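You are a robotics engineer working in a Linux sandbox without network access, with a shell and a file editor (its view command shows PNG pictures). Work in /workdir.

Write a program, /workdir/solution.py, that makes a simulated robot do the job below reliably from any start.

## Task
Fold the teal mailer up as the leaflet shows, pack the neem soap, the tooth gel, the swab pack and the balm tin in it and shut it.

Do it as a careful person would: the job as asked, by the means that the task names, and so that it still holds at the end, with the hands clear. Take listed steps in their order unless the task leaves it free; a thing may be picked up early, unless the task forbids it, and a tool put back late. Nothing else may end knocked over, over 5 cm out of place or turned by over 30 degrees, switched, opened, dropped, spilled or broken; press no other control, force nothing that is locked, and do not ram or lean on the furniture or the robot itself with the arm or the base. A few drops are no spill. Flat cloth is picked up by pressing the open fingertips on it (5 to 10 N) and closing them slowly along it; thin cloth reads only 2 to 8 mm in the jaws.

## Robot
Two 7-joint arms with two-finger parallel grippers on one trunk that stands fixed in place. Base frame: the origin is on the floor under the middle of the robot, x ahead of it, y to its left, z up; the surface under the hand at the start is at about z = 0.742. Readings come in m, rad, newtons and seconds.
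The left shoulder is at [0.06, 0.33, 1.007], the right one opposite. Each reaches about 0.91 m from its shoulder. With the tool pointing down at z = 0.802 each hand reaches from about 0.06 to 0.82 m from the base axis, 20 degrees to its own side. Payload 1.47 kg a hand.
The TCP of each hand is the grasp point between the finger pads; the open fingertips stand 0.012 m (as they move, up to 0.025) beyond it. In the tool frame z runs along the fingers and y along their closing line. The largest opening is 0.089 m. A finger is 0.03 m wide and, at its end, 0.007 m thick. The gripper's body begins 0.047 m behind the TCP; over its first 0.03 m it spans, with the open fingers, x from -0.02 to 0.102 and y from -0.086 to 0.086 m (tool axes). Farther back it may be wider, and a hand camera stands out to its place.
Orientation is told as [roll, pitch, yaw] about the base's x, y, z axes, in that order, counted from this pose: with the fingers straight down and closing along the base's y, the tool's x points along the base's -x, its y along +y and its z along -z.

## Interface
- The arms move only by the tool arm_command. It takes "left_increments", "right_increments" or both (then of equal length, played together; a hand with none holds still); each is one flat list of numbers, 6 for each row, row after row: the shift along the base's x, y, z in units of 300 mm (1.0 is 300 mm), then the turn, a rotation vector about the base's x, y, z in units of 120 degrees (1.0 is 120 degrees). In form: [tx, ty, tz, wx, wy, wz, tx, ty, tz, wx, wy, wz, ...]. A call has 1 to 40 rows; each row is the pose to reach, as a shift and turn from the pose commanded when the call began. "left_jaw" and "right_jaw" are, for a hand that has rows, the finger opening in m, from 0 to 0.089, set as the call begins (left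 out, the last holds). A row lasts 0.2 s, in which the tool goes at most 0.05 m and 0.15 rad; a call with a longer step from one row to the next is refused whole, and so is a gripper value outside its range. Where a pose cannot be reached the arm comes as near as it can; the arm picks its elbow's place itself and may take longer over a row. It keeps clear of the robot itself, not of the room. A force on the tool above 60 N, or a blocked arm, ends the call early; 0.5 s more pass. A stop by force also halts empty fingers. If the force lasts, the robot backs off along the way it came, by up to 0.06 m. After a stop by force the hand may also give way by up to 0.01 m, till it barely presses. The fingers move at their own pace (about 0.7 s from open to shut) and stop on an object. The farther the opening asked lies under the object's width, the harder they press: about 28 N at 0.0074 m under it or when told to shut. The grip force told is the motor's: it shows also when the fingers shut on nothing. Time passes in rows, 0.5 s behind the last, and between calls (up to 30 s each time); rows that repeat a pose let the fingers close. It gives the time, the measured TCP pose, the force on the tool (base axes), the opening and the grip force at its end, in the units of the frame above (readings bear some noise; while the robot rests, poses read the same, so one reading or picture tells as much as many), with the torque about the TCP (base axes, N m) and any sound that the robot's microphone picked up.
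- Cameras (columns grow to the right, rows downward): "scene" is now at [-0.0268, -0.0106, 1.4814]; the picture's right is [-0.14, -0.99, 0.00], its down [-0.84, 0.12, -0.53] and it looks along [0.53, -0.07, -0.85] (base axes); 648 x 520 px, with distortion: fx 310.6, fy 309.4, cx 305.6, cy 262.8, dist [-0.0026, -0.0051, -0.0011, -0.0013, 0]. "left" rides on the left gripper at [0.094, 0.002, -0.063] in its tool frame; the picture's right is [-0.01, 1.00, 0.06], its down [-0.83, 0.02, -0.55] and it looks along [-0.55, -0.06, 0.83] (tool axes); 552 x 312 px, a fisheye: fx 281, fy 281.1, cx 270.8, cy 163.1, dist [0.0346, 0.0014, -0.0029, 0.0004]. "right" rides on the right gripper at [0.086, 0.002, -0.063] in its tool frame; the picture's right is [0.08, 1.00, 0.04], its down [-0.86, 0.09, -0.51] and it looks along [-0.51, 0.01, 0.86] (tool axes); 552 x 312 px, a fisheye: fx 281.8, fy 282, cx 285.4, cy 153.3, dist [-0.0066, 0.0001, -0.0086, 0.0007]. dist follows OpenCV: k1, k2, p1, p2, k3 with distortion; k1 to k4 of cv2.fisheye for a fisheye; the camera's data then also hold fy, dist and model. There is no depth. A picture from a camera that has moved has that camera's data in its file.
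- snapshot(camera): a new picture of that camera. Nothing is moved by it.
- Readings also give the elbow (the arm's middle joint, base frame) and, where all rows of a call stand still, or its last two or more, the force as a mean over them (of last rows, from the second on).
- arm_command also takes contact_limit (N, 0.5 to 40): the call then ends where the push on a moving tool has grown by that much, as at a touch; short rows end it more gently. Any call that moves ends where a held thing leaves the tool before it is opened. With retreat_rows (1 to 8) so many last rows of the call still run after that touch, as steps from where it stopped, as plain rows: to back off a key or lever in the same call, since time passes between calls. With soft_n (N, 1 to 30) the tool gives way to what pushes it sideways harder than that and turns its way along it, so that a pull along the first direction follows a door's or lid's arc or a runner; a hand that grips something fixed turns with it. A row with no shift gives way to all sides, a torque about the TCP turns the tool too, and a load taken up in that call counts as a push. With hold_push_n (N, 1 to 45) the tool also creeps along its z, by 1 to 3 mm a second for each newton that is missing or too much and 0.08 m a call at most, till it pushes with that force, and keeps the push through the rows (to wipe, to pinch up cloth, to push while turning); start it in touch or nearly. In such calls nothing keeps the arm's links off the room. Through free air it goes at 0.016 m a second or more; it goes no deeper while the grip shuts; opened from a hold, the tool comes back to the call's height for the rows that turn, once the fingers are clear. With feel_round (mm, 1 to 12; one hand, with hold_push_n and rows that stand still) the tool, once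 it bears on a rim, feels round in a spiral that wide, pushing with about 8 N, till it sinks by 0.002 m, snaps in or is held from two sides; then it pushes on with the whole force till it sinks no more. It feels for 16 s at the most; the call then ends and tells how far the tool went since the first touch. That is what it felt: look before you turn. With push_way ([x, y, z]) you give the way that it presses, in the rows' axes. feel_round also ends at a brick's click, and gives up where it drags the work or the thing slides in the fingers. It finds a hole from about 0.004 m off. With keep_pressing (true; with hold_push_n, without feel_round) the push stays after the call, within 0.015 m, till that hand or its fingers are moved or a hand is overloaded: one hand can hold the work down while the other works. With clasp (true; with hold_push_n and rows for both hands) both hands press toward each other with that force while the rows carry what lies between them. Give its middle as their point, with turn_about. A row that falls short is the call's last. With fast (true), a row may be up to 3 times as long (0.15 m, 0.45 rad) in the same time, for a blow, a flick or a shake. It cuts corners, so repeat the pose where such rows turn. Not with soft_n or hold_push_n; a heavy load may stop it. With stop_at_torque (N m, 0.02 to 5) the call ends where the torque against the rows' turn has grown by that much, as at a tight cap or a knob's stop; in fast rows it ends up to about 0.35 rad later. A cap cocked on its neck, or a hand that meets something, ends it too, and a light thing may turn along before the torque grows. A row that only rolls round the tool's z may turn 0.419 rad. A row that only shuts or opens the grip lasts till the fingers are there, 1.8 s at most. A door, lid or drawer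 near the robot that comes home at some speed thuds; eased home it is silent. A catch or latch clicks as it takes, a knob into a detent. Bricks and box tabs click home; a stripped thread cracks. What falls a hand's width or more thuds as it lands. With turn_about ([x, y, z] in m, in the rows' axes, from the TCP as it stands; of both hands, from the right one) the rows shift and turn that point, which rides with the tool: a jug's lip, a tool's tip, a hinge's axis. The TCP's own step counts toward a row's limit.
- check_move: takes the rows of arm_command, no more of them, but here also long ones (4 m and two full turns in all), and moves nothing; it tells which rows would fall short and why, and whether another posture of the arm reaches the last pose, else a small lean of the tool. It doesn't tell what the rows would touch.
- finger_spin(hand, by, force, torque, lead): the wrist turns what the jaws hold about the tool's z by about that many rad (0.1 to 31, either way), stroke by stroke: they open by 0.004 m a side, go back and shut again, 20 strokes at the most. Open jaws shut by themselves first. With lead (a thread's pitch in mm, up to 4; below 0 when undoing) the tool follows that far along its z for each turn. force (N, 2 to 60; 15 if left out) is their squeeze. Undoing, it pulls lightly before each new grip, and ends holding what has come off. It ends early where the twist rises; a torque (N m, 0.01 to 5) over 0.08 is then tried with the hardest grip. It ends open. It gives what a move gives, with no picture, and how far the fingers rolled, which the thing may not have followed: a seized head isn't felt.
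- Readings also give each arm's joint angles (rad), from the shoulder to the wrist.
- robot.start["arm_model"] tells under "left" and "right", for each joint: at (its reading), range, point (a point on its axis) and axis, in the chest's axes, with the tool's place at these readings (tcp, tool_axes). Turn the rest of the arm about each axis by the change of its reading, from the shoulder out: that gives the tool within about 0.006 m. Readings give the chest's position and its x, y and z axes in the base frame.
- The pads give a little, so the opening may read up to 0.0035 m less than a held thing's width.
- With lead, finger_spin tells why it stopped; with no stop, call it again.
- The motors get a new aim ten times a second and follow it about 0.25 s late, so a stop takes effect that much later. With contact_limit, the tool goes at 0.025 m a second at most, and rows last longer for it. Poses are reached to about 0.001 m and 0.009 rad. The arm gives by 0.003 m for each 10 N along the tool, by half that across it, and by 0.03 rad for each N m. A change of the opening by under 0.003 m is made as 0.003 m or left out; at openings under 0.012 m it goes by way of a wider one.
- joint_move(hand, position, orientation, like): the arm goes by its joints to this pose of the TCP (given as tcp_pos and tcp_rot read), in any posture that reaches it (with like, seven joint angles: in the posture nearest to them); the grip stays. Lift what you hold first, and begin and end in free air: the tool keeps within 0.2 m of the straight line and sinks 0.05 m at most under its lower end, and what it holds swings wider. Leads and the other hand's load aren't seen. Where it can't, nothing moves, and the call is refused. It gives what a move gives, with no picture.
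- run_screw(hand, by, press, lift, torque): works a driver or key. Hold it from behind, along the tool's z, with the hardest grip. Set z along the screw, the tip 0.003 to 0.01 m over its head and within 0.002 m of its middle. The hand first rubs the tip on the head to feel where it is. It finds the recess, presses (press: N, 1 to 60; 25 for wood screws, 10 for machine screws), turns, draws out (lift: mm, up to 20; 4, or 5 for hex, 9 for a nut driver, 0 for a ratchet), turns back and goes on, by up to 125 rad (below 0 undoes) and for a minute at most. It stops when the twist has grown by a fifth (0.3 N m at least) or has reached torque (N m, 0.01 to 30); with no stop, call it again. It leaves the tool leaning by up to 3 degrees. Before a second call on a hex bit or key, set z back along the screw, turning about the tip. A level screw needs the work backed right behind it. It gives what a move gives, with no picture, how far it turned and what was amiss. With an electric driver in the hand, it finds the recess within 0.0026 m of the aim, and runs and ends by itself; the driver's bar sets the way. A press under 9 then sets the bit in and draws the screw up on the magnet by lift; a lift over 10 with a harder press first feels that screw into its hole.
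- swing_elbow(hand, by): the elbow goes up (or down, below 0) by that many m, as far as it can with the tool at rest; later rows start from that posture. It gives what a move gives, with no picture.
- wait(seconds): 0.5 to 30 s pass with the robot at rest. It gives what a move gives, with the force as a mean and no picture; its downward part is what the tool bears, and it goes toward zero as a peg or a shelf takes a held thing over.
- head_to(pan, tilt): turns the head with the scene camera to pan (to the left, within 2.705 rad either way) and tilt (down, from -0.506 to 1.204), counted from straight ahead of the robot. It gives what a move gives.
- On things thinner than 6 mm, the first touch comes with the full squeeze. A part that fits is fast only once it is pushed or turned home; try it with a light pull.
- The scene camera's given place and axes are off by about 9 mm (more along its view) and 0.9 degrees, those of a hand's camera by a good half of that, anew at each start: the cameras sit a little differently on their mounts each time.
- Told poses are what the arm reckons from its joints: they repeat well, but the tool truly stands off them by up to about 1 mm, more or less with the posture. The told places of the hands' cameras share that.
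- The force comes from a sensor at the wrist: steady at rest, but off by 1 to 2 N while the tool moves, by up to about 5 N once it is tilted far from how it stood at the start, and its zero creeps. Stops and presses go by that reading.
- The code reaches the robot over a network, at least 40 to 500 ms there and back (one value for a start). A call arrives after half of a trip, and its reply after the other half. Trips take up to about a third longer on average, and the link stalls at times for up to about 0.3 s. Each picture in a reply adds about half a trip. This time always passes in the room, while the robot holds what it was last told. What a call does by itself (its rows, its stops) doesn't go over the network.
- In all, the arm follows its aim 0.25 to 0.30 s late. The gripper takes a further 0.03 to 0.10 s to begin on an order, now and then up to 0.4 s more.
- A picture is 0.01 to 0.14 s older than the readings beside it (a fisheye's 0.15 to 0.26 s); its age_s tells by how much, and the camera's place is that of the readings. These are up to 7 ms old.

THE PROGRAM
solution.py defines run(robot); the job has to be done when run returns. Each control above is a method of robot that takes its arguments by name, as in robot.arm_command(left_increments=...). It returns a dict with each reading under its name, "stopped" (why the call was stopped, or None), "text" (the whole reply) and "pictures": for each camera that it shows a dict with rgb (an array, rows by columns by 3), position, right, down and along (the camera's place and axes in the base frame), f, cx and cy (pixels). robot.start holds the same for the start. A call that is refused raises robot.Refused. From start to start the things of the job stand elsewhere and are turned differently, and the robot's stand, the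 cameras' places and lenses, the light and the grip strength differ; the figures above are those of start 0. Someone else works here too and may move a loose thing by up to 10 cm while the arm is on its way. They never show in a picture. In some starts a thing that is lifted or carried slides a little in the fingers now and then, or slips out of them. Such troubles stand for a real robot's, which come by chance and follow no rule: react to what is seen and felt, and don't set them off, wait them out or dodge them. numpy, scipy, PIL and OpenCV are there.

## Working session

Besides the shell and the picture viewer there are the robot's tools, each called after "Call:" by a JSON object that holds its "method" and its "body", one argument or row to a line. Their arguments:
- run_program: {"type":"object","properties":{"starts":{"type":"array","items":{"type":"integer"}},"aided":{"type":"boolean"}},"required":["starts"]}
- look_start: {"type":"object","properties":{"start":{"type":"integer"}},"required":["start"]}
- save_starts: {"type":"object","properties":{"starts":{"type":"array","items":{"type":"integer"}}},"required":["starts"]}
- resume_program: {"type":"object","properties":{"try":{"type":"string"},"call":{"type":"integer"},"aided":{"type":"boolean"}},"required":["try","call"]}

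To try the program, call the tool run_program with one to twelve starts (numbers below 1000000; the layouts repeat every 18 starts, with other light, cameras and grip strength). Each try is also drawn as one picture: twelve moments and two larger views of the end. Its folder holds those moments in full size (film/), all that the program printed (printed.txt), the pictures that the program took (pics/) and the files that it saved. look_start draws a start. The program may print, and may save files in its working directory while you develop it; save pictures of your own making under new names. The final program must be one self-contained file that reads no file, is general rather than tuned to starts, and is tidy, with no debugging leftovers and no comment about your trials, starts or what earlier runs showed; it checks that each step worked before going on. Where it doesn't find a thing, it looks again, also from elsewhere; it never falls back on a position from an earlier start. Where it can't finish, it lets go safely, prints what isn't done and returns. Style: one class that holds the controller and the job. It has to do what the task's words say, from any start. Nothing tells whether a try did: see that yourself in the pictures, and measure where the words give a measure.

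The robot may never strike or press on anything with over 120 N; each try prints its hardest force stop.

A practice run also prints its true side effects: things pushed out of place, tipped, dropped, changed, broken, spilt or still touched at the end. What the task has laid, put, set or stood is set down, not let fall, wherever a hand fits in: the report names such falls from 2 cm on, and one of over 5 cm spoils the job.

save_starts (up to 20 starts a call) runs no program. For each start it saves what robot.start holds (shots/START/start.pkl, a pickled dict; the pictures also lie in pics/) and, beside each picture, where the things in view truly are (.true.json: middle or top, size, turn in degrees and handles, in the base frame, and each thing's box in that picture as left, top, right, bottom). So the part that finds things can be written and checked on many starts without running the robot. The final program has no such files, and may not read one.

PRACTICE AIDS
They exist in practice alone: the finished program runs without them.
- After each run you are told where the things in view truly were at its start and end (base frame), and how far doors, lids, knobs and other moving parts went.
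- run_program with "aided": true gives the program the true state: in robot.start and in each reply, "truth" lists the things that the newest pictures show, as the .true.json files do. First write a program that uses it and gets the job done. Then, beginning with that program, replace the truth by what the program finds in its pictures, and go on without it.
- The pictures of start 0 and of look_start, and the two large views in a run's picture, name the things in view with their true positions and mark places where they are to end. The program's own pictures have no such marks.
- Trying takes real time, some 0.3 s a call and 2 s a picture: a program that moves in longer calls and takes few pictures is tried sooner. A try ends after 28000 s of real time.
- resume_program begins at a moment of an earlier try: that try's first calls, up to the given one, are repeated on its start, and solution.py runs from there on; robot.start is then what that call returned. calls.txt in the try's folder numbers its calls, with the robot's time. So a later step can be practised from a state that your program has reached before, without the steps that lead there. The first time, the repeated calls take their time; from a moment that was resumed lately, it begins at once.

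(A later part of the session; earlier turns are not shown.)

```bash
cd /workdir; for k in 14 0; do ./lf 050_start$k | sed -n '/fold_front/,$p' | grep -vE "^[0-9]+ (fold_ears|take_front|lift_lid).*t(0|14|20) *$"; done
```

```text
100 fold_front:831 L[5,10,106]w0g23 M[0,1,1]y-1t0 
101 fold_front:832 L[5,11,26]w0g23 M[0,1,1]y-1t0 
102 fold_front:833 L[6,8,6]F[-5,-6,29]w0g23 M[0,1,1]y-1t0 
  locate 103 [394.4  32] -0.3 85/85 err [-0.6  0] 0.7 [0] M[0,1,1]y-1t0 
104 fold_front:835 R[50,-125,89]w0g21 M[0,1,1]y-1t0 
105 fold_front:836 R[20,-123,10]w0g21 M[0,1,1]y-1t0 
106 fold_front:837 R[21,-120,-29]w0g20 M[0,1,1]y-1t0 
107 fold_front:838 L[6,9,5]F[-4,-3,27]w0g23 R[17,-33,25]F[3,-7,11]w0g22 M[0,2,1]y0t0 FW=144 Lfe=-22 Rfe=-22
108 fold_front:838 R[17,-33,25]F[2,-6,9]w0g22 M[0,2,1]y0t0 Lfe=-25 Rfe=-25
109 fold_front:839 R[24,-88,35]w0g20 M[0,2,1]y0t0 FW=84 Lfe=-10 Rfe=-10
110 fold_front:840 L[5,10,106]w0g23 R[43,-98,115]w0g21 M[0,2,1]y0t0 
111 fold_front:841 R[432,-52,235]w0g20 M[0,2,1]y0t0 
112 fold_front:841 L[-367,-56,235]w0g23 M[0,2,1]y0t0 
  locate 113 [397.   31] 0.3 75/76/89/89/88/98 err [ 1.  -0] 0.3 [0, 81, -10, -10] M[-1,-1,1]y-0t0 
  locate 115 [396.8  31] 0.3 98 err [ 0.8 -0] 0.3 [0] M[-1,-1,1]y-0t0 
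118 take_front:855 L[-29,-53,25]w3g25 M[-1,0,1]y-0t0 FW=87
  locate 119 [396.9  32] 0.8 70/70 err [-0.1  0] 0.8 [0] M[0,0,1]y-1t0 
121 lift_lid:880 L[-45,-53,65]w3g26 M[-9,-1,51]y-1t20 Liw=3 Low=8 Lwt=4
122 lift_lid:881 R[199,200,129]F[0,-1,0]w0g21 M[-9,0,51]y0t20 FW=85
124 lift_lid:883 L[-29,-58,25]F[-1,0,0]w3g25 M[-1,-2,14]y-1t14 FW=90 Low=1 Lwt=1 Rwg=2
125 lift_lid:884 L[-29,-58,26]w40g0 M[-1,-3,14]y-1t14 FW=84
126 lift_lid:885 L[-30,-58,80]w40g0 M[-2,-4,11]y-1t11 
127 lift_lid:886 L[14,2,28]w0g23 M[-2,-4,11]y-1t11 
128 lift_lid:887 L[15,1,6]F[-3,-2,19]w0g22 M[-2,-3,1]y-1t0 BW=11 LID=9
129 lift_lid:888 R[61,91,169]F[0,0,1]w0g20 M[-2,-3,1]y-1t0 BW=73 LID=11 TUCK=2
130 lift_lid:889 R[180,211,72]F[0,-1,1]w0g20 M[-2,-3,1]y-1t0 BW=32 LID=1
131 lift_lid:890 L[-230,-0,119]w0g23 M[-2,-3,1]y-1t0 Liw=1
  locate 132 [404.    1] -0.6 65/98/98/98/82/69 err [ 2.  -0] 0.4 [32, 32, 0, 0] M[0,-2,1]y-0t0 
133 fold_back:908 L[-230,0,120]w0g23 M[0,-2,1]y-0t0 
134 fold_back:908 L[-173,-0,28]w70g0 M[0,-2,1]y-0t0 
135 fold_back:909 L[-173,-1,10]F[-1,-4,24]w73g8 M[0,-2,1]y-0t0 
  locate 136 [403.8   1] -0.4 95 err [ 1.8 -0] 0.6 [33] M[-1,-2,1]y-1t0 
137 fold_back:913 R[181,214,93]F[0,-1,1]w0g20 M[-1,-2,1]y-1t0 
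138 fold_back:914 R[162,214,63]F[0,-1,1]w0g21 M[-1,-2,1]y-1t0 
139 fold_back:915 R[-12,-16,88]F[0,0,1]w0g21 M[-1,-2,1]y-1t0 BW=130 LID=6 Lwt=-0
140 fold_back:915 R[-13,33,34]F[0,2,3]w0g21 M[-1,-2,1]y-1t0 LID=2
141 fold_back:917 R[-14,28,26]F[2,6,11]w0g21 M[-1,-2,1]y-1t0 BW=140 Lbe=-6
142 fold_back:917 R[-14,27,24]F[2,5,12]w0g20 M[-1,-2,1]y-1t0 BW=143 Lbe=-13
143 fold_back:917 R[-14,27,24]F[2,5,12]w0g21 M[-1,-2,1]y-1t0 Lbe=-17
144 fold_back:917 R[-15,27,23]F[2,5,13]w0g21 M[-1,-2,1]y-1t0 BW=146 Lbe=-21
145 fold_back:917 R[-15,26,22]F[2,4,14]w0g21 M[-1,-2,1]y-1t0 Lbe=-24 Rbe=-24
146 fold_back:917 R[-15,26,21]F[2,5,14]w0g21 M[-1,-2,1]y-1t0 BW=148 Lbe=-28 Rbe=-28
147 fold_back:917 R[-15,26,21]F[2,5,16]w0g20 M[-1,-2,1]y-1t0 Lbe=-29 Rbe=-29
148 fold_back:917 R[-15,26,20]F[2,4,17]w0g20 M[-1,-2,1]y-1t0 BW=150 Lbe=-33 Rbe=-33
149 fold_back:917 R[-15,26,19]F[2,4,19]w0g21 M[-1,-2,1]y-1t0 Lbe=-38 Rbe=-38
150 fold_back:920 R[-15,25,16]F[2,4,15]w0g20 M[-1,-2,1]y-1t0 BW=157 LID=-4 Lbe=-62 Rbe=-62
151 fold_back:921 R[61,106,164]F[0,-1,1]w0g21 M[-1,-2,1]y-1t0 LID=2 Lbe=-31 Rbe=-31
152 fold_back:922 R[229,0,120]F[0,-1,1]w0g21 M[-1,-2,1]y-1t0 
153 fold_back:923 L[-183,-0,61]w69g0 M[-1,-2,1]y-1t0  stopped in row 3 (left hand): the held thing left the tool; the commanded pose is now the measured one
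154 fold_back:923 L[-233,-0,124]w69g0 R[229,-0,119]F[0,-1,1]w0g21 M[-1,-2,1]y-1t0 
  locate 155 [403.6   1] -0.5 63/62/60/60/65/94 err [ 1.6 -0] 0.5 [95, 95, -30, -29] M[-1,-2,1]y-1t0 
  locate 157 [403.5   1] -0.5 93 err [ 1.5 -0] 0.5 [95] M[-1,-2,1]y-1t0 
158 take_front:853 L[-30,-56,70]F[-1,0,0]w40g0 M[-1,-2,1]y-1t0 BW=94
160 take_front:855 L[-29,-53,26]w3g25 M[-2,-1,1]y0t0 FW=87
  locate 161 [404.5   2] 0.0 70/70 err [ 1.5 -0] 0.0 [94] M[-1,-1,1]y-0t0 
162 take_front:860 L[-29,-53,25]F[-1,0,3]w3g26 M[-1,-1,1]y0t0 BW=93
165 fold_ears:941 R[65,-21,12]F[0,0,1]w0g20 M[-1,-1,1]y0t0 Rfe=152
166 fold_ears:942 R[172,-33,13]F[0,-1,1]w0g21 M[-1,-1,1]y0t0 Rfe=88
168 fold_ears:941 R[63,23,12]F[0,-1,1]w0g20 M[-1,-1,1]y0t0 BW=86 Rbe=160
169 fold_ears:942 L[-29,-53,25]F[-2,-1,7]w3g25 R[172,32,13]F[0,-1,1]w0g21 M[-1,-1,1]y0t0 Rbe=93
171 leave_front:863 L[-29,-54,25]w30g0 M[-1,-1,1]y0t0 FW=85
172 leave_front:864 L[-228,0,120]w30g0 M[-1,-1,1]y0t0 
  locate 173 [470.9   1] 0.2 93/90/89/91/88/87/94/91/89 err [1.9 0] 0.2 [87, -7, 98] M[0,-2,1]y-0t0 
174 release:676 R[230,-1,119]F[0,-1,1]w14g0 M[0,-2,1]y-0t0 
175 let_go:1021 R[297,-1,220]F[0,-1,1]w14g0 M[0,-2,1]y-0t0 
176 release:676 L[-229,0,121]w44g0 M[0,-2,1]y-0t0 
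177 let_go:1021 L[-281,-3,234]w44g0 M[0,-2,1]y-0t0 
178 let_go:1025 R[400,-133,234]w14g0 M[0,-2,1]y-0t0 
179 let_go:1025 L[-399,-130,236]w44g0 M[0,-2,1]y-0t0 
  locate 181 [470.9   1] 0.2 94 err [1.9 0] 0.2 [87] M[0,-2,1]y-0t0 
184 take_front:855 L[-30,-53,25]w3g25 M[-2,0,1]y1t0 FW=87
  locate 185 [472.6   2] 1.0 73/73 err [ 1.6 -0] 0.0 [87] M[-1,-2,1]y-0t0 
189 fold_ears:941 R[65,-21,12]F[0,0,1]w0g22 M[0,-2,1]y-1t0 Rfe=151
190 fold_ears:942 R[172,-33,13]F[0,-1,1]w0g23 M[0,-2,1]y-1t0 Rfe=89
192 fold_ears:941 R[63,22,12]F[0,-1,1]w0g23 M[0,-2,1]y0t0 Rbe=162
193 fold_ears:942 R[172,33,13]F[0,0,1]w0g23 M[0,-2,1]y-1t0 Rbe=97
195 leave_front:863 L[-29,-54,25]w30g0 M[0,-2,1]y-1t0 FW=85
196 leave_front:864 L[-230,-0,119]w30g0 M[0,-2,1]y-1t0 
  locate 197 [469.5   0] -0.1 92/88/87/91/87/86/93/89/88 err [1.5 0] 0.9 [87, -8, 99] M[0,-1,1]y-1t0 
198 release:676 R[230,0,119]F[0,-1,1]w14g0 M[0,-1,1]y-1t0 
199 let_go:1021 R[296,1,220]F[0,-1,1]w14g0 M[0,-1,1]y-1t0 
200 release:676 L[-230,-0,120]w44g0 M[0,-1,1]y-1t0 
201 let_go:1021 L[-281,-3,234]w44g0 M[0,-1,1]y-1t0 
202 let_go:1025 R[400,-128,234]w14g0 M[0,-1,1]y-1t0 
203 let_go:1025 L[-399,-130,236]w44g0 M[0,-1,1]y-1t0 
  locate 205 [469.4   0] -0.1 93 err [1.4 0] 0.9 [87] M[0,-1,1]y-1t0 
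208 take_front:855 L[-30,-53,26]w3g26 M[-1,-1,1]y0t0 FW=87
  locate 209 [470.1   0] 0.4 72/72 err [ 2.1 -0] 0.4 [86] M[0,-2,1]y-0t0 
213 fold_ears:941 R[65,-21,12]F[0,0,1]w0g22 M[0,-1,1]y0t0 Rfe=152
214 fold_ears:942 R[173,-33,12]F[0,-1,1]w0g24 M[0,-1,1]y0t0 Rfe=91
216 fold_ears:941 R[63,23,13]F[0,-2,1]w0g23 M[0,-1,1]y0t0 Rbe=160
217 fold_ears:942 R[171,32,13]F[0,-1,1]w0g23 M[0,-1,1]y0t0 Rbe=97
219 leave_front:863 L[-29,-53,26]w30g0 M[0,-1,1]y0t0 FW=85
220 leave_front:864 L[-230,-0,119]w30g0 M[0,-1,1]y0t0 
  locate 221 [471.1   0] 0.0 93/89/89/91/87/87/94/91/89 err [2.1 0] 0.0 [86, -7, 98] M[0,-2,1]y-0t0 
222 release:676 R[229,-1,119]F[0,-1,1]w14g0 M[0,-2,1]y-0t0 
223 let_go:1021 R[296,-1,220]F[0,-1,1]w14g0 M[0,-2,1]y-0t0 
224 release:676 L[-230,-1,120]w44g0 M[0,-2,1]y-0t0 
225 let_go:1021 L[-282,-4,234]w44g0 M[0,-2,1]y-0t0 
226 let_go:1025 R[400,-131,235]w14g0 M[0,-2,1]y-0t0 
227 let_go:1025 L[-399,-131,237]w44g0 M[0,-2,1]y-0t0 
  locate 229 [470.9   0. ] -0.0 93 err [1.9 0. ] -0.0 [86] M[0,-2,1]y0t0 
232 take_front:855 L[-30,-53,25]w3g25 M[-1,0,1]y0t0 FW=87
  locate 233 [472.1   1] 0.6 71/71 err [1.1 0] 0.6 [86] M[0,-1,1]y-1t0 
237 fold_ears:941 R[66,-20,13]F[0,-1,1]w0g23 M[0,-2,1]y0t0 Rfe=150
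238 fold_ears:942 R[173,-33,13]F[0,-1,1]w0g23 M[0,-2,1]y0t0 Rfe=91
240 fold_ears:941 R[64,23,12]F[0,-2,1]w0g23 M[0,-2,1]y0t0 Rbe=161
241 fold_ears:942 R[172,32,12]F[0,-1,1]w0g23 M[0,-2,1]y0t0 Rbe=97
243 leave_front:863 L[-29,-54,25]w30g0 M[0,-2,1]y0t0 FW=85
244 leave_front:864 L[-230,0,119]w30g0 M[0,-2,1]y0t0 
  locate 245 [470.1   0] 0.1 93/89/88/91/87/86/93/90/88 err [2.1 0] 0.1 [86, -8, 99] M[0,-2,1]y-0t0 
246 release:676 R[229,0,119]F[0,-1,1]w14g0 M[0,-2,1]y-0t0 
247 let_go:1021 R[296,0,219]F[0,-1,1]w14g0 M[0,-2,1]y-0t0 
248 release:676 L[-230,0,120]w44g0 M[0,-2,1]y-0t0 
249 let_go:1021 L[-282,-3,234]w44g0 M[0,-2,1]y-0t0 
250 let_go:1025 R[399,-130,234]w14g0 M[0,-2,1]y-0t0 
251 let_go:1025 L[-400,-129,236]w44g0 M[0,-2,1]y-0t0 
  locate 253 [469.8   0] 0.1 91 err [1.8 0] 0.1 [86] M[0,-2,1]y-0t0 
256 take_front:855 L[-29,-54,26]w3g25 M[-1,-1,1]y-0t0 FW=87
  locate 257 [470.4   0] 0.6 70/70 err [ 1.4 -0] 0.6 [85] M[-1,-1,1]y-1t0 
261 fold_ears:941 R[65,-21,13]F[0,-1,1]w0g23 M[-1,-1,1]y0t0 Rfe=153
262 fold_ears:942 R[172,-33,13]F[0,-1,1]w0g23 M[-1,-1,1]y0t0 Rfe=91
264 fold_ears:941 R[63,23,13]F[0,-2,1]w0g23 M[-1,-1,1]y0t0 Rbe=159
265 fold_ears:942 R[172,32,12]F[0,-1,1]w0g23 M[-1,-1,1]y0t0 Rbe=97
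267 leave_front:863 L[-30,-53,25]w30g0 M[-1,-1,1]y0t0 FW=85
268 leave_front:864 L[-230,-0,119]F[0,1,0]w30g0 M[-1,-1,1]y0t0 
  locate 269 [471.2   0] 0.0 92/88/87/91/87/86/94/90/89 err [ 2.2 -0] 0.0 [85, -6, 98] M[0,-2,1]y-0t0 
270 release:676 R[229,-2,119]F[0,-1,1]w14g0 M[0,-2,1]y-0t0 
271 let_go:1021 R[297,-1,219]F[0,-1,1]w14g0 M[0,-2,1]y-0t0 
272 release:676 L[-230,-1,120]w44g0 M[0,-2,1]y-0t0 
273 let_go:1021 L[-282,-4,234]w44g0 M[0,-2,1]y-0t0 
274 let_go:1025 R[400,-131,235]F[0,-1,0]w14g0 M[0,-2,1]y-0t0 
275 let_go:1025 L[-399,-131,236]w44g0 M[0,-2,1]y-0t0 
FAILED the right ears do not stand in ['         ~~~~~~^^^', "    j.attempt(j.fold_ears,1); j.mark('attempt(j.fold_ears,1)')", '  File "solution.py", line 1031, in attempt', '  File "solution.py", line 948, in fold_ears']
## end call 275 t=660 {'FW': 85, 'Rfe': 91, 'Lfe': -10, 'Low': 1, 'Lwt': 0, 'Liw': 1, 'Rwg': 2, 'BW': 86, 'LID': 2, 'TUCK': 2, 'Lbe': -31, 'Rbe': 97}
```

```bash
cd /workdir && wc -l src/*.py && cat mk.py lg lf
```

```text
  134 src/a_head.py
  131 src/b_motion.py
  197 src/c_vision.py
  142 src/d_survey.py
  128 src/e_goods.py
   73 src/f_slide.py
  202 src/g_fold.py
   29 src/y_job.py
   84 src/z_dev.py
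 1120 total
#!/usr/bin/env python3
"""mk.py final | mk.py 'stmt; stmt' [run call]"""
import sys,glob,py_compile
src=''.join(open(f).read() for f in sorted(glob.glob('/workdir/src/[a-y]_*.py')))
if sys.argv[1]!='final':
    src+=open('/workdir/src/z_dev.py').read()
    blob=None
    if len(sys.argv)>2: blob=open(glob.glob(f'/workdir/runs/{sys.argv[2]}*/state{sys.argv[3]}.pkl')[0],'rb').read()
    src+=f'STATE = {blob!r}\ndef script(j):\n'
    for st in sys.argv[1].split(';'):
        st=st.strip(); src+=f'    j.{st}; j.mark({st!r})\n'
open('/workdir/solution.py','w').write(src); py_compile.compile('/workdir/solution.py',doraise=True)
#!/bin/bash
# lg [run glob] [from] : show log of the newest run
d=$(ls -d runs/${1:-*}* | sort | tail -1); echo $d; tail -n +${2:-1} $d/log.txt | sed -E 's/ (arm_c|joint)//; s/F\[0,0,0\]//g; s/\.[0-9]([],])/\1/g' | cut -c1-${3:-230}
#!/bin/bash
./lg $1 ${2:-1} | grep -v "^##" | sed -E 's/ M\[-?[0-2],-?[0-2],[23]\]y-?[01]t0//' | grep -E "=|NEAR|locate|FAIL|click|stop|M\[|good|Error|^runs"; tail -1 $(ls -d runs/${1:-*}* | sort | tail -1)/log.txt
```

```bash
cd /workdir && cat src/a_head.py src/b_motion.py
```

```text
"""Fold a flat roll-end mailer, pack four toiletries in it and shut it.

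Lengths are in mm, angles in degrees, poses are 4x4 matrices in the base frame.
The mailer's frame lies on the table under the middle of its floor, with u to
the right, v toward the lid and z up.  A hand, or a side of the mailer, is named
by its sign: +1 is right, -1 is left.

A crease keeps only about 0.6 of the angle at which it was held, so each panel
that has to stand by itself is bent far past upright and held there a while.
"""
import cv2
import numpy as np
from scipy.spatial.transform import Rotation

RIGHT, LEFT = 1, -1
HANDS = {RIGHT: "right", LEFT: "left"}
U, V, Z = np.eye(3)

# The mailer: board thickness, creases round the floor, height of the walls.
BOARD, SIDE, END, WALL = 3.0, 98.2, 52.4, 49.0
RIM = WALL + BOARD / 2
LID = 102.0
SIDE_MIDDLE, INSIDE_U, INSIDE_V = 94.75, 89.8, 50.9
HUB = 37 * V  # the middle of the smallest circle round the flat blank
DWELL = 25    # rows for which a bent crease is held
TRIES = 5     # for each step of the job

# Its panels: parent, direction in which each lies from its crease, outline when flat.
EAR = [(94.8, 55.5), (141, 56), (144, 60), (144, 84), (120, 98.5), (94.8, 100)]
WING = [(87, 104.5), (95, 105.5), (105, 111), (117, 124), (128.5, 147), (128.5, 183), (87, 197.5)]
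FLAP = [(83, 203.2), (83, 225), (79, 238), (71, 245), (60, 247)]
PANELS = {
    "floor": (None, V, [(SIDE, -END), (SIDE, END), (-SIDE, END), (-SIDE, -END)]),
    "front": ("floor", -V, [(94.8, -END), (94.8, -100.8), (-94.8, -100.8), (-94.8, -END)]),
    "back": ("floor", V, [(94.8, END), (94.8, 101.3), (-94.8, 101.3), (-94.8, END)]),
    "lid": ("back", V, [(87, 101.3), (87, 203.2), (-87, 203.2), (-87, 101.3)]),
    "flap": ("lid", V, FLAP + [(-u, v) for u, v in FLAP[::-1]]),
    **{(name, s): (parent, s * U, [(s * u, v) for u, v in outline])
       for s in HANDS for name, parent, outline in (
           ("front ear", "front", [(u, -v) for u, v in EAR]),
           ("back ear", "back", EAR),
           ("wing", "lid", WING),
           ("outer", "floor", [(SIDE, -54), (147.2, -54), (147.2, 54), (SIDE, 54)]),
           ("top", ("outer", s), [(147.2, -50), (154.1, -50), (154.1, 50), (147.2, 50)]),
           ("inner", ("top", s), [(154.1, -50), (203, -46.5), (203, 46.5), (154.1, 50)]))},
}

# Colours: least and greatest hue, least saturation.  Sizes are nominal and get measured.
TEAL = (145, 200, 0.28)
SOAP, GEL, SWABS, TIN = "neem soap", "tooth gel", "swab pack", "balm tin"
COLOURS = {SOAP: (78, 135, 0.3), GEL: (-20, 20, 0.5), SWABS: (201, 245, 0.25), TIN: (28, 58, 0.6)}
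SIZES = {SOAP: (68, 42, 20), GEL: (93, 27, 20), SWABS: (76, 36, 18), TIN: (48, 48, 18)}

# A finger: half its width, its thickness at the tip and 10 mm farther up.
FINGER_HALF, FINGER_TIP, FINGER_SHANK = 15.0, 7.0, 13.3
OPEN = 88.5
SHOULDERS = {s: np.array([60, -330 * s, 1007]) for s in HANDS}

# The map of the table: x and y of each cell.
CELL = 3
GRID = np.moveaxis(np.mgrid[100:1050:CELL, -700:700:CELL, 0:1], 0, -1)[:, :, 0].astype(float)


def pose(position=(0, 0, 0), turn=(0, 0, 0)):
    """The pose with this position and this rotation vector."""
    matrix = np.eye(4)
    matrix[:3, :3] = cv2.Rodrigues(np.radians(np.array(turn, float)))[0]
    matrix[:3, 3] = position
    return matrix


def about(point, turn):
    """The motion that turns by a rotation vector about a point."""
    return pose(point, turn) @ pose(-np.array(point, float))


def apply(matrix, points):
    return np.asarray(points, float) @ matrix[:3, :3].T + matrix[:3, 3]


def between(start, end):
    """The shift and the rotation vector from one pose to another."""
    turn = Rotation.from_matrix(end[:3, :3] @ start[:3, :3].T)
    return end[:3, 3] - start[:3, 3], np.degrees(turn.as_rotvec())


def heading(matrix):
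    """How far a frame is turned from the one whose v points straight ahead."""
    return np.degrees(np.arctan2(matrix[1, 1], matrix[0, 1]))


def cos_sin(angle):
    return np.array([np.cos(np.radians(angle)), np.sin(np.radians(angle))])


def unit(vectors):
    return vectors / (np.linalg.norm(vectors, axis=-1, keepdims=True) + 1e-12)


def tip_length(opening):
    """How far the fingertips stand beyond the TCP."""
    return np.sqrt(55.0 ** 2 - (opening / 2 - 9.0) ** 2) - 29.9


DOWN = pose(turn=180 * V)


def tool(u, v, z, yaw=0, lean=(0, 0), opening=0, spot=(0, 0, 0)):
    """The TCP pose that puts a spot of the fingers (tool axes, from between the tips) at u, v, z.

    At yaw 0 the jaws close along u and the camera is toward -v; lean tips the wrist toward +u, +v.
    """
    return (pose((u, v, z), (-lean[1], lean[0], 0)) @ pose(turn=(90 + yaw) * Z) @ DOWN
            @ pose(-np.array(spot, float) - tip_length(opening) * Z))


class MailerJob:
    """Drives the robot through the job.  A step that goes wrong raises RuntimeError."""

    def __init__(self, robot):
        self.robot = robot
        self.reading = robot.start
        self.arms = robot.start["arm_model"]
        self.aim = {s: self.measured(s) for s in HANDS}      # where each hand is told to be
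        self.sag = {s: 0.0 for s in HANDS}                   # error of each hand's told height
        self.mounts = {name: np.zeros(6) for name in ("scene", "left", "right")}  # camera errors
        self.table = 742.0                                   # height of the table top
        self.edge = None                                     # its near edge, x as a polynomial of y
        self.box = None                                      # pose of the mailer
        self.angles = {name: 0.0 for name in PANELS}         # its creases
        self.sizes = {name: np.array(size, float) for name, size in SIZES.items()}
        self.overbend = 159                                  # how far the back wall is pressed over
        self.carrying = None                                 # the hand that holds a good

    # ------------------------------------------------------------------ motion

    def measured(self, s):
        matrix = pose(1000 * np.array(self.reading[HANDS[s] + "_tcp_pos"]))
        matrix[:3, :3] = Rotation.from_euler("xyz", self.reading[HANDS[s] + "_tcp_rot"]).as_matrix()
        return matrix @ DOWN

    def opening(self, s):
        return 1000 * self.reading[HANDS[s] + "_gripper_width"]

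    def fingertips(self, s):
        return apply(self.measured(s), tip_length(self.opening(s)) * Z) - self.sag[s] * Z

    def at(self, *place, **how):
        """A tool pose given in the mailer's frame."""
        return self.box @ tool(*place, **how)

    def shifted(self, matrix, u=0, v=0, z=0):
        return pose(self.box[:3, :3] @ (u, v, z)) @ matrix

    def call(self, control, **arguments):
        """Run one control of the robot and return why it stopped early, if it did."""
        try:
            self.reading = getattr(self.robot, control)(**arguments)
        except self.robot.Refused as refusal:
            raise RuntimeError(f"a move was refused: {refusal}") from refusal
        short = [s for s in HANDS if HANDS[s] + " hand out of reach" in self.reading["text"]]
        for s in HANDS if self.reading["stopped"] else short:
            self.aim[s] = pose(-self.sag[s] * Z) @ self.measured(s)
        if short:
            raise RuntimeError(f"the {HANDS[short[0]]} hand fell short of its aim")
        return self.reading["stopped"]

    def move(self, paths, jaws=None, step=40, hold=0, touch=None):
        """Take hands along equally long lists of poses, at most step mm a row.

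        hold adds rows at rest.  With touch (N) the move ends at a contact and returns True.
        """
        rows, last = [], dict(self.aim)
        for goals in zip(*paths.values()):
            legs = {s: between(last[s], goal) for s, goal in zip(paths, goals)}
            count = int(max(max(np.linalg.norm(shift) / step, np.linalg.norm(turn) / 7.5)
                            for shift, turn in legs.values()) - 1e-6) + 1
            rows += [{s: pose(shift * part) @ about(last[s][:3, 3], turn * part) @ last[s]
                      for s, (shift, turn) in legs.items()} for part in np.arange(1, count + 1) / count]
            last = rows[-1]
        rows += [last] * hold
        options = {HANDS[s] + "_jaw": float(np.clip(width, 0, OPEN)) / 1000 for s, width in (jaws or {}).items()}
        if touch:
            options["contact_limit"] = touch
        while rows:
            batch, before = rows[:40], dict(self.aim)
            for s in batch[0]:
                legs = [between(self.aim[s], row[s]) for row in batch]
                options[HANDS[s] + "_increments"] = np.ravel([(shift / 300, turn / 120) for shift, turn in legs]).tolist()
            stopped = self.call("arm_command", **options)
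            if not stopped:
                self.aim.update(batch[-1])
                rows = rows[40:]
            elif "left the tool" in stopped and not self.carrying:
                # Card that springs off the fingers reads as a lost load: go on from that row.
                rows = [{**before, **row} for row in rows[min(int(stopped.split()[3]), len(batch)) - 1:]]
            elif touch and "left the tool" not in stopped:
                return True
            else:
                raise RuntimeError(stopped)
        return False

    def go(self, s, *path, jaw=None, **how):
        """move() for one hand; without a path it stays where it is."""
        return self.move({s: path or [self.aim[s]]}, None if jaw is None else {s: jaw}, **how)

    def reach(self, s, *path):
        """Go slowly where nothing should be in the way."""
        if self.go(s, *path, step=5, touch=6):
            raise RuntimeError(f"the {HANDS[s]} hand met something on its way")

    def posture(self, s, goal):
        """Joint angles that reach the goal with the elbow straight up, and how far they miss it."""
        arm = {key: np.array(value) for key, value in self.arms[HANDS[s]].items()}
        chest = np.array(self.reading["chest position"])
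        points, axes = 1000 * (arm["point"] + chest), unit(arm["axis"])
        home = pose(1000 * (arm["tcp"] + chest), np.degrees(Rotation.from_matrix(arm["tool_axes"].T).as_rotvec()))
        wrist = apply(goal, -250 * Z) - points[1]
        found = []
        for roll in (-2, 0, 2):
            joints = np.array([s * np.arctan2(wrist[1], wrist[0]), 0, 0, 2.1, 0, 1, roll])
            for _ in range(30):
                chain, lines = np.eye(4), []
                for point, axis, angle in zip(points, axes, np.degrees(joints - arm["at"])):
                    lines.append((apply(chain, point), chain[:3, :3] @ axis))
                    chain = chain @ about(point, axis * angle)
                reached = chain @ home
                shift, turn = between(reached, goal)
                slopes = np.array([[*np.cross(axis, reached[:3, 3] - point) / 1000, *axis] for point, axis in lines]).T
                slopes[:, 2] = 0
                change = slopes.T @ np.linalg.solve(slopes @ slopes.T + 1e-4 * np.eye(6), [*shift / 1000, *np.radians(turn)])
                joints = np.clip(joints + change / max(1, abs(change).max() / 0.3), *arm["range"].T)
                if abs(change).max() < 1e-3:
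                    break
            found.append((joints, np.linalg.norm(shift) + np.linalg.norm(turn)))
        return min(found, key=lambda entry: round(entry[1]) + abs(entry[0][4]) / 10)

    def swing(self, s, goal):
        """Go through free air by the joints, which also unwinds the wrist."""
        shift, turn = between(self.aim[s], goal)
        if np.linalg.norm(shift) + np.linalg.norm(turn) < 1:
            return
        angles = Rotation.from_matrix((goal @ DOWN)[:3, :3]).as_euler("xyz")
        stopped = self.call("joint_move", hand=HANDS[s], position=((goal[:3, 3] + self.sag[s] * Z) / 1000).tolist(),
                            orientation=angles.tolist(), like=self.posture(s, goal)[0].tolist())
        if stopped:
            raise RuntimeError(stopped)
        self.aim[s] = goal

    def stand_back(self, *hands):
        """Take hands up and out of the head camera's view of the table."""
        for s in hands or HANDS:
            self.swing(s, pose((340, -400 * s, self.table + 260), -60 * s * Z) @ DOWN)


    def beside(self, s, matrix):
        """The pose, turned like the given one, from which a hand comes in to the half-folded mailer."""
        return pose(apply(self.box, (230 * s, 0, 120)) - apply(matrix, tip_length(0) * Z)) @ matrix

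    def come_in(self, s, *path, **how):
        self.swing(s, self.beside(s, path[0]))
        self.go(s, *path, **how)

    def withdraw(self, s, *path):
        self.go(s, *path, self.beside(s, (self.aim[s], *path)[-1]))
```

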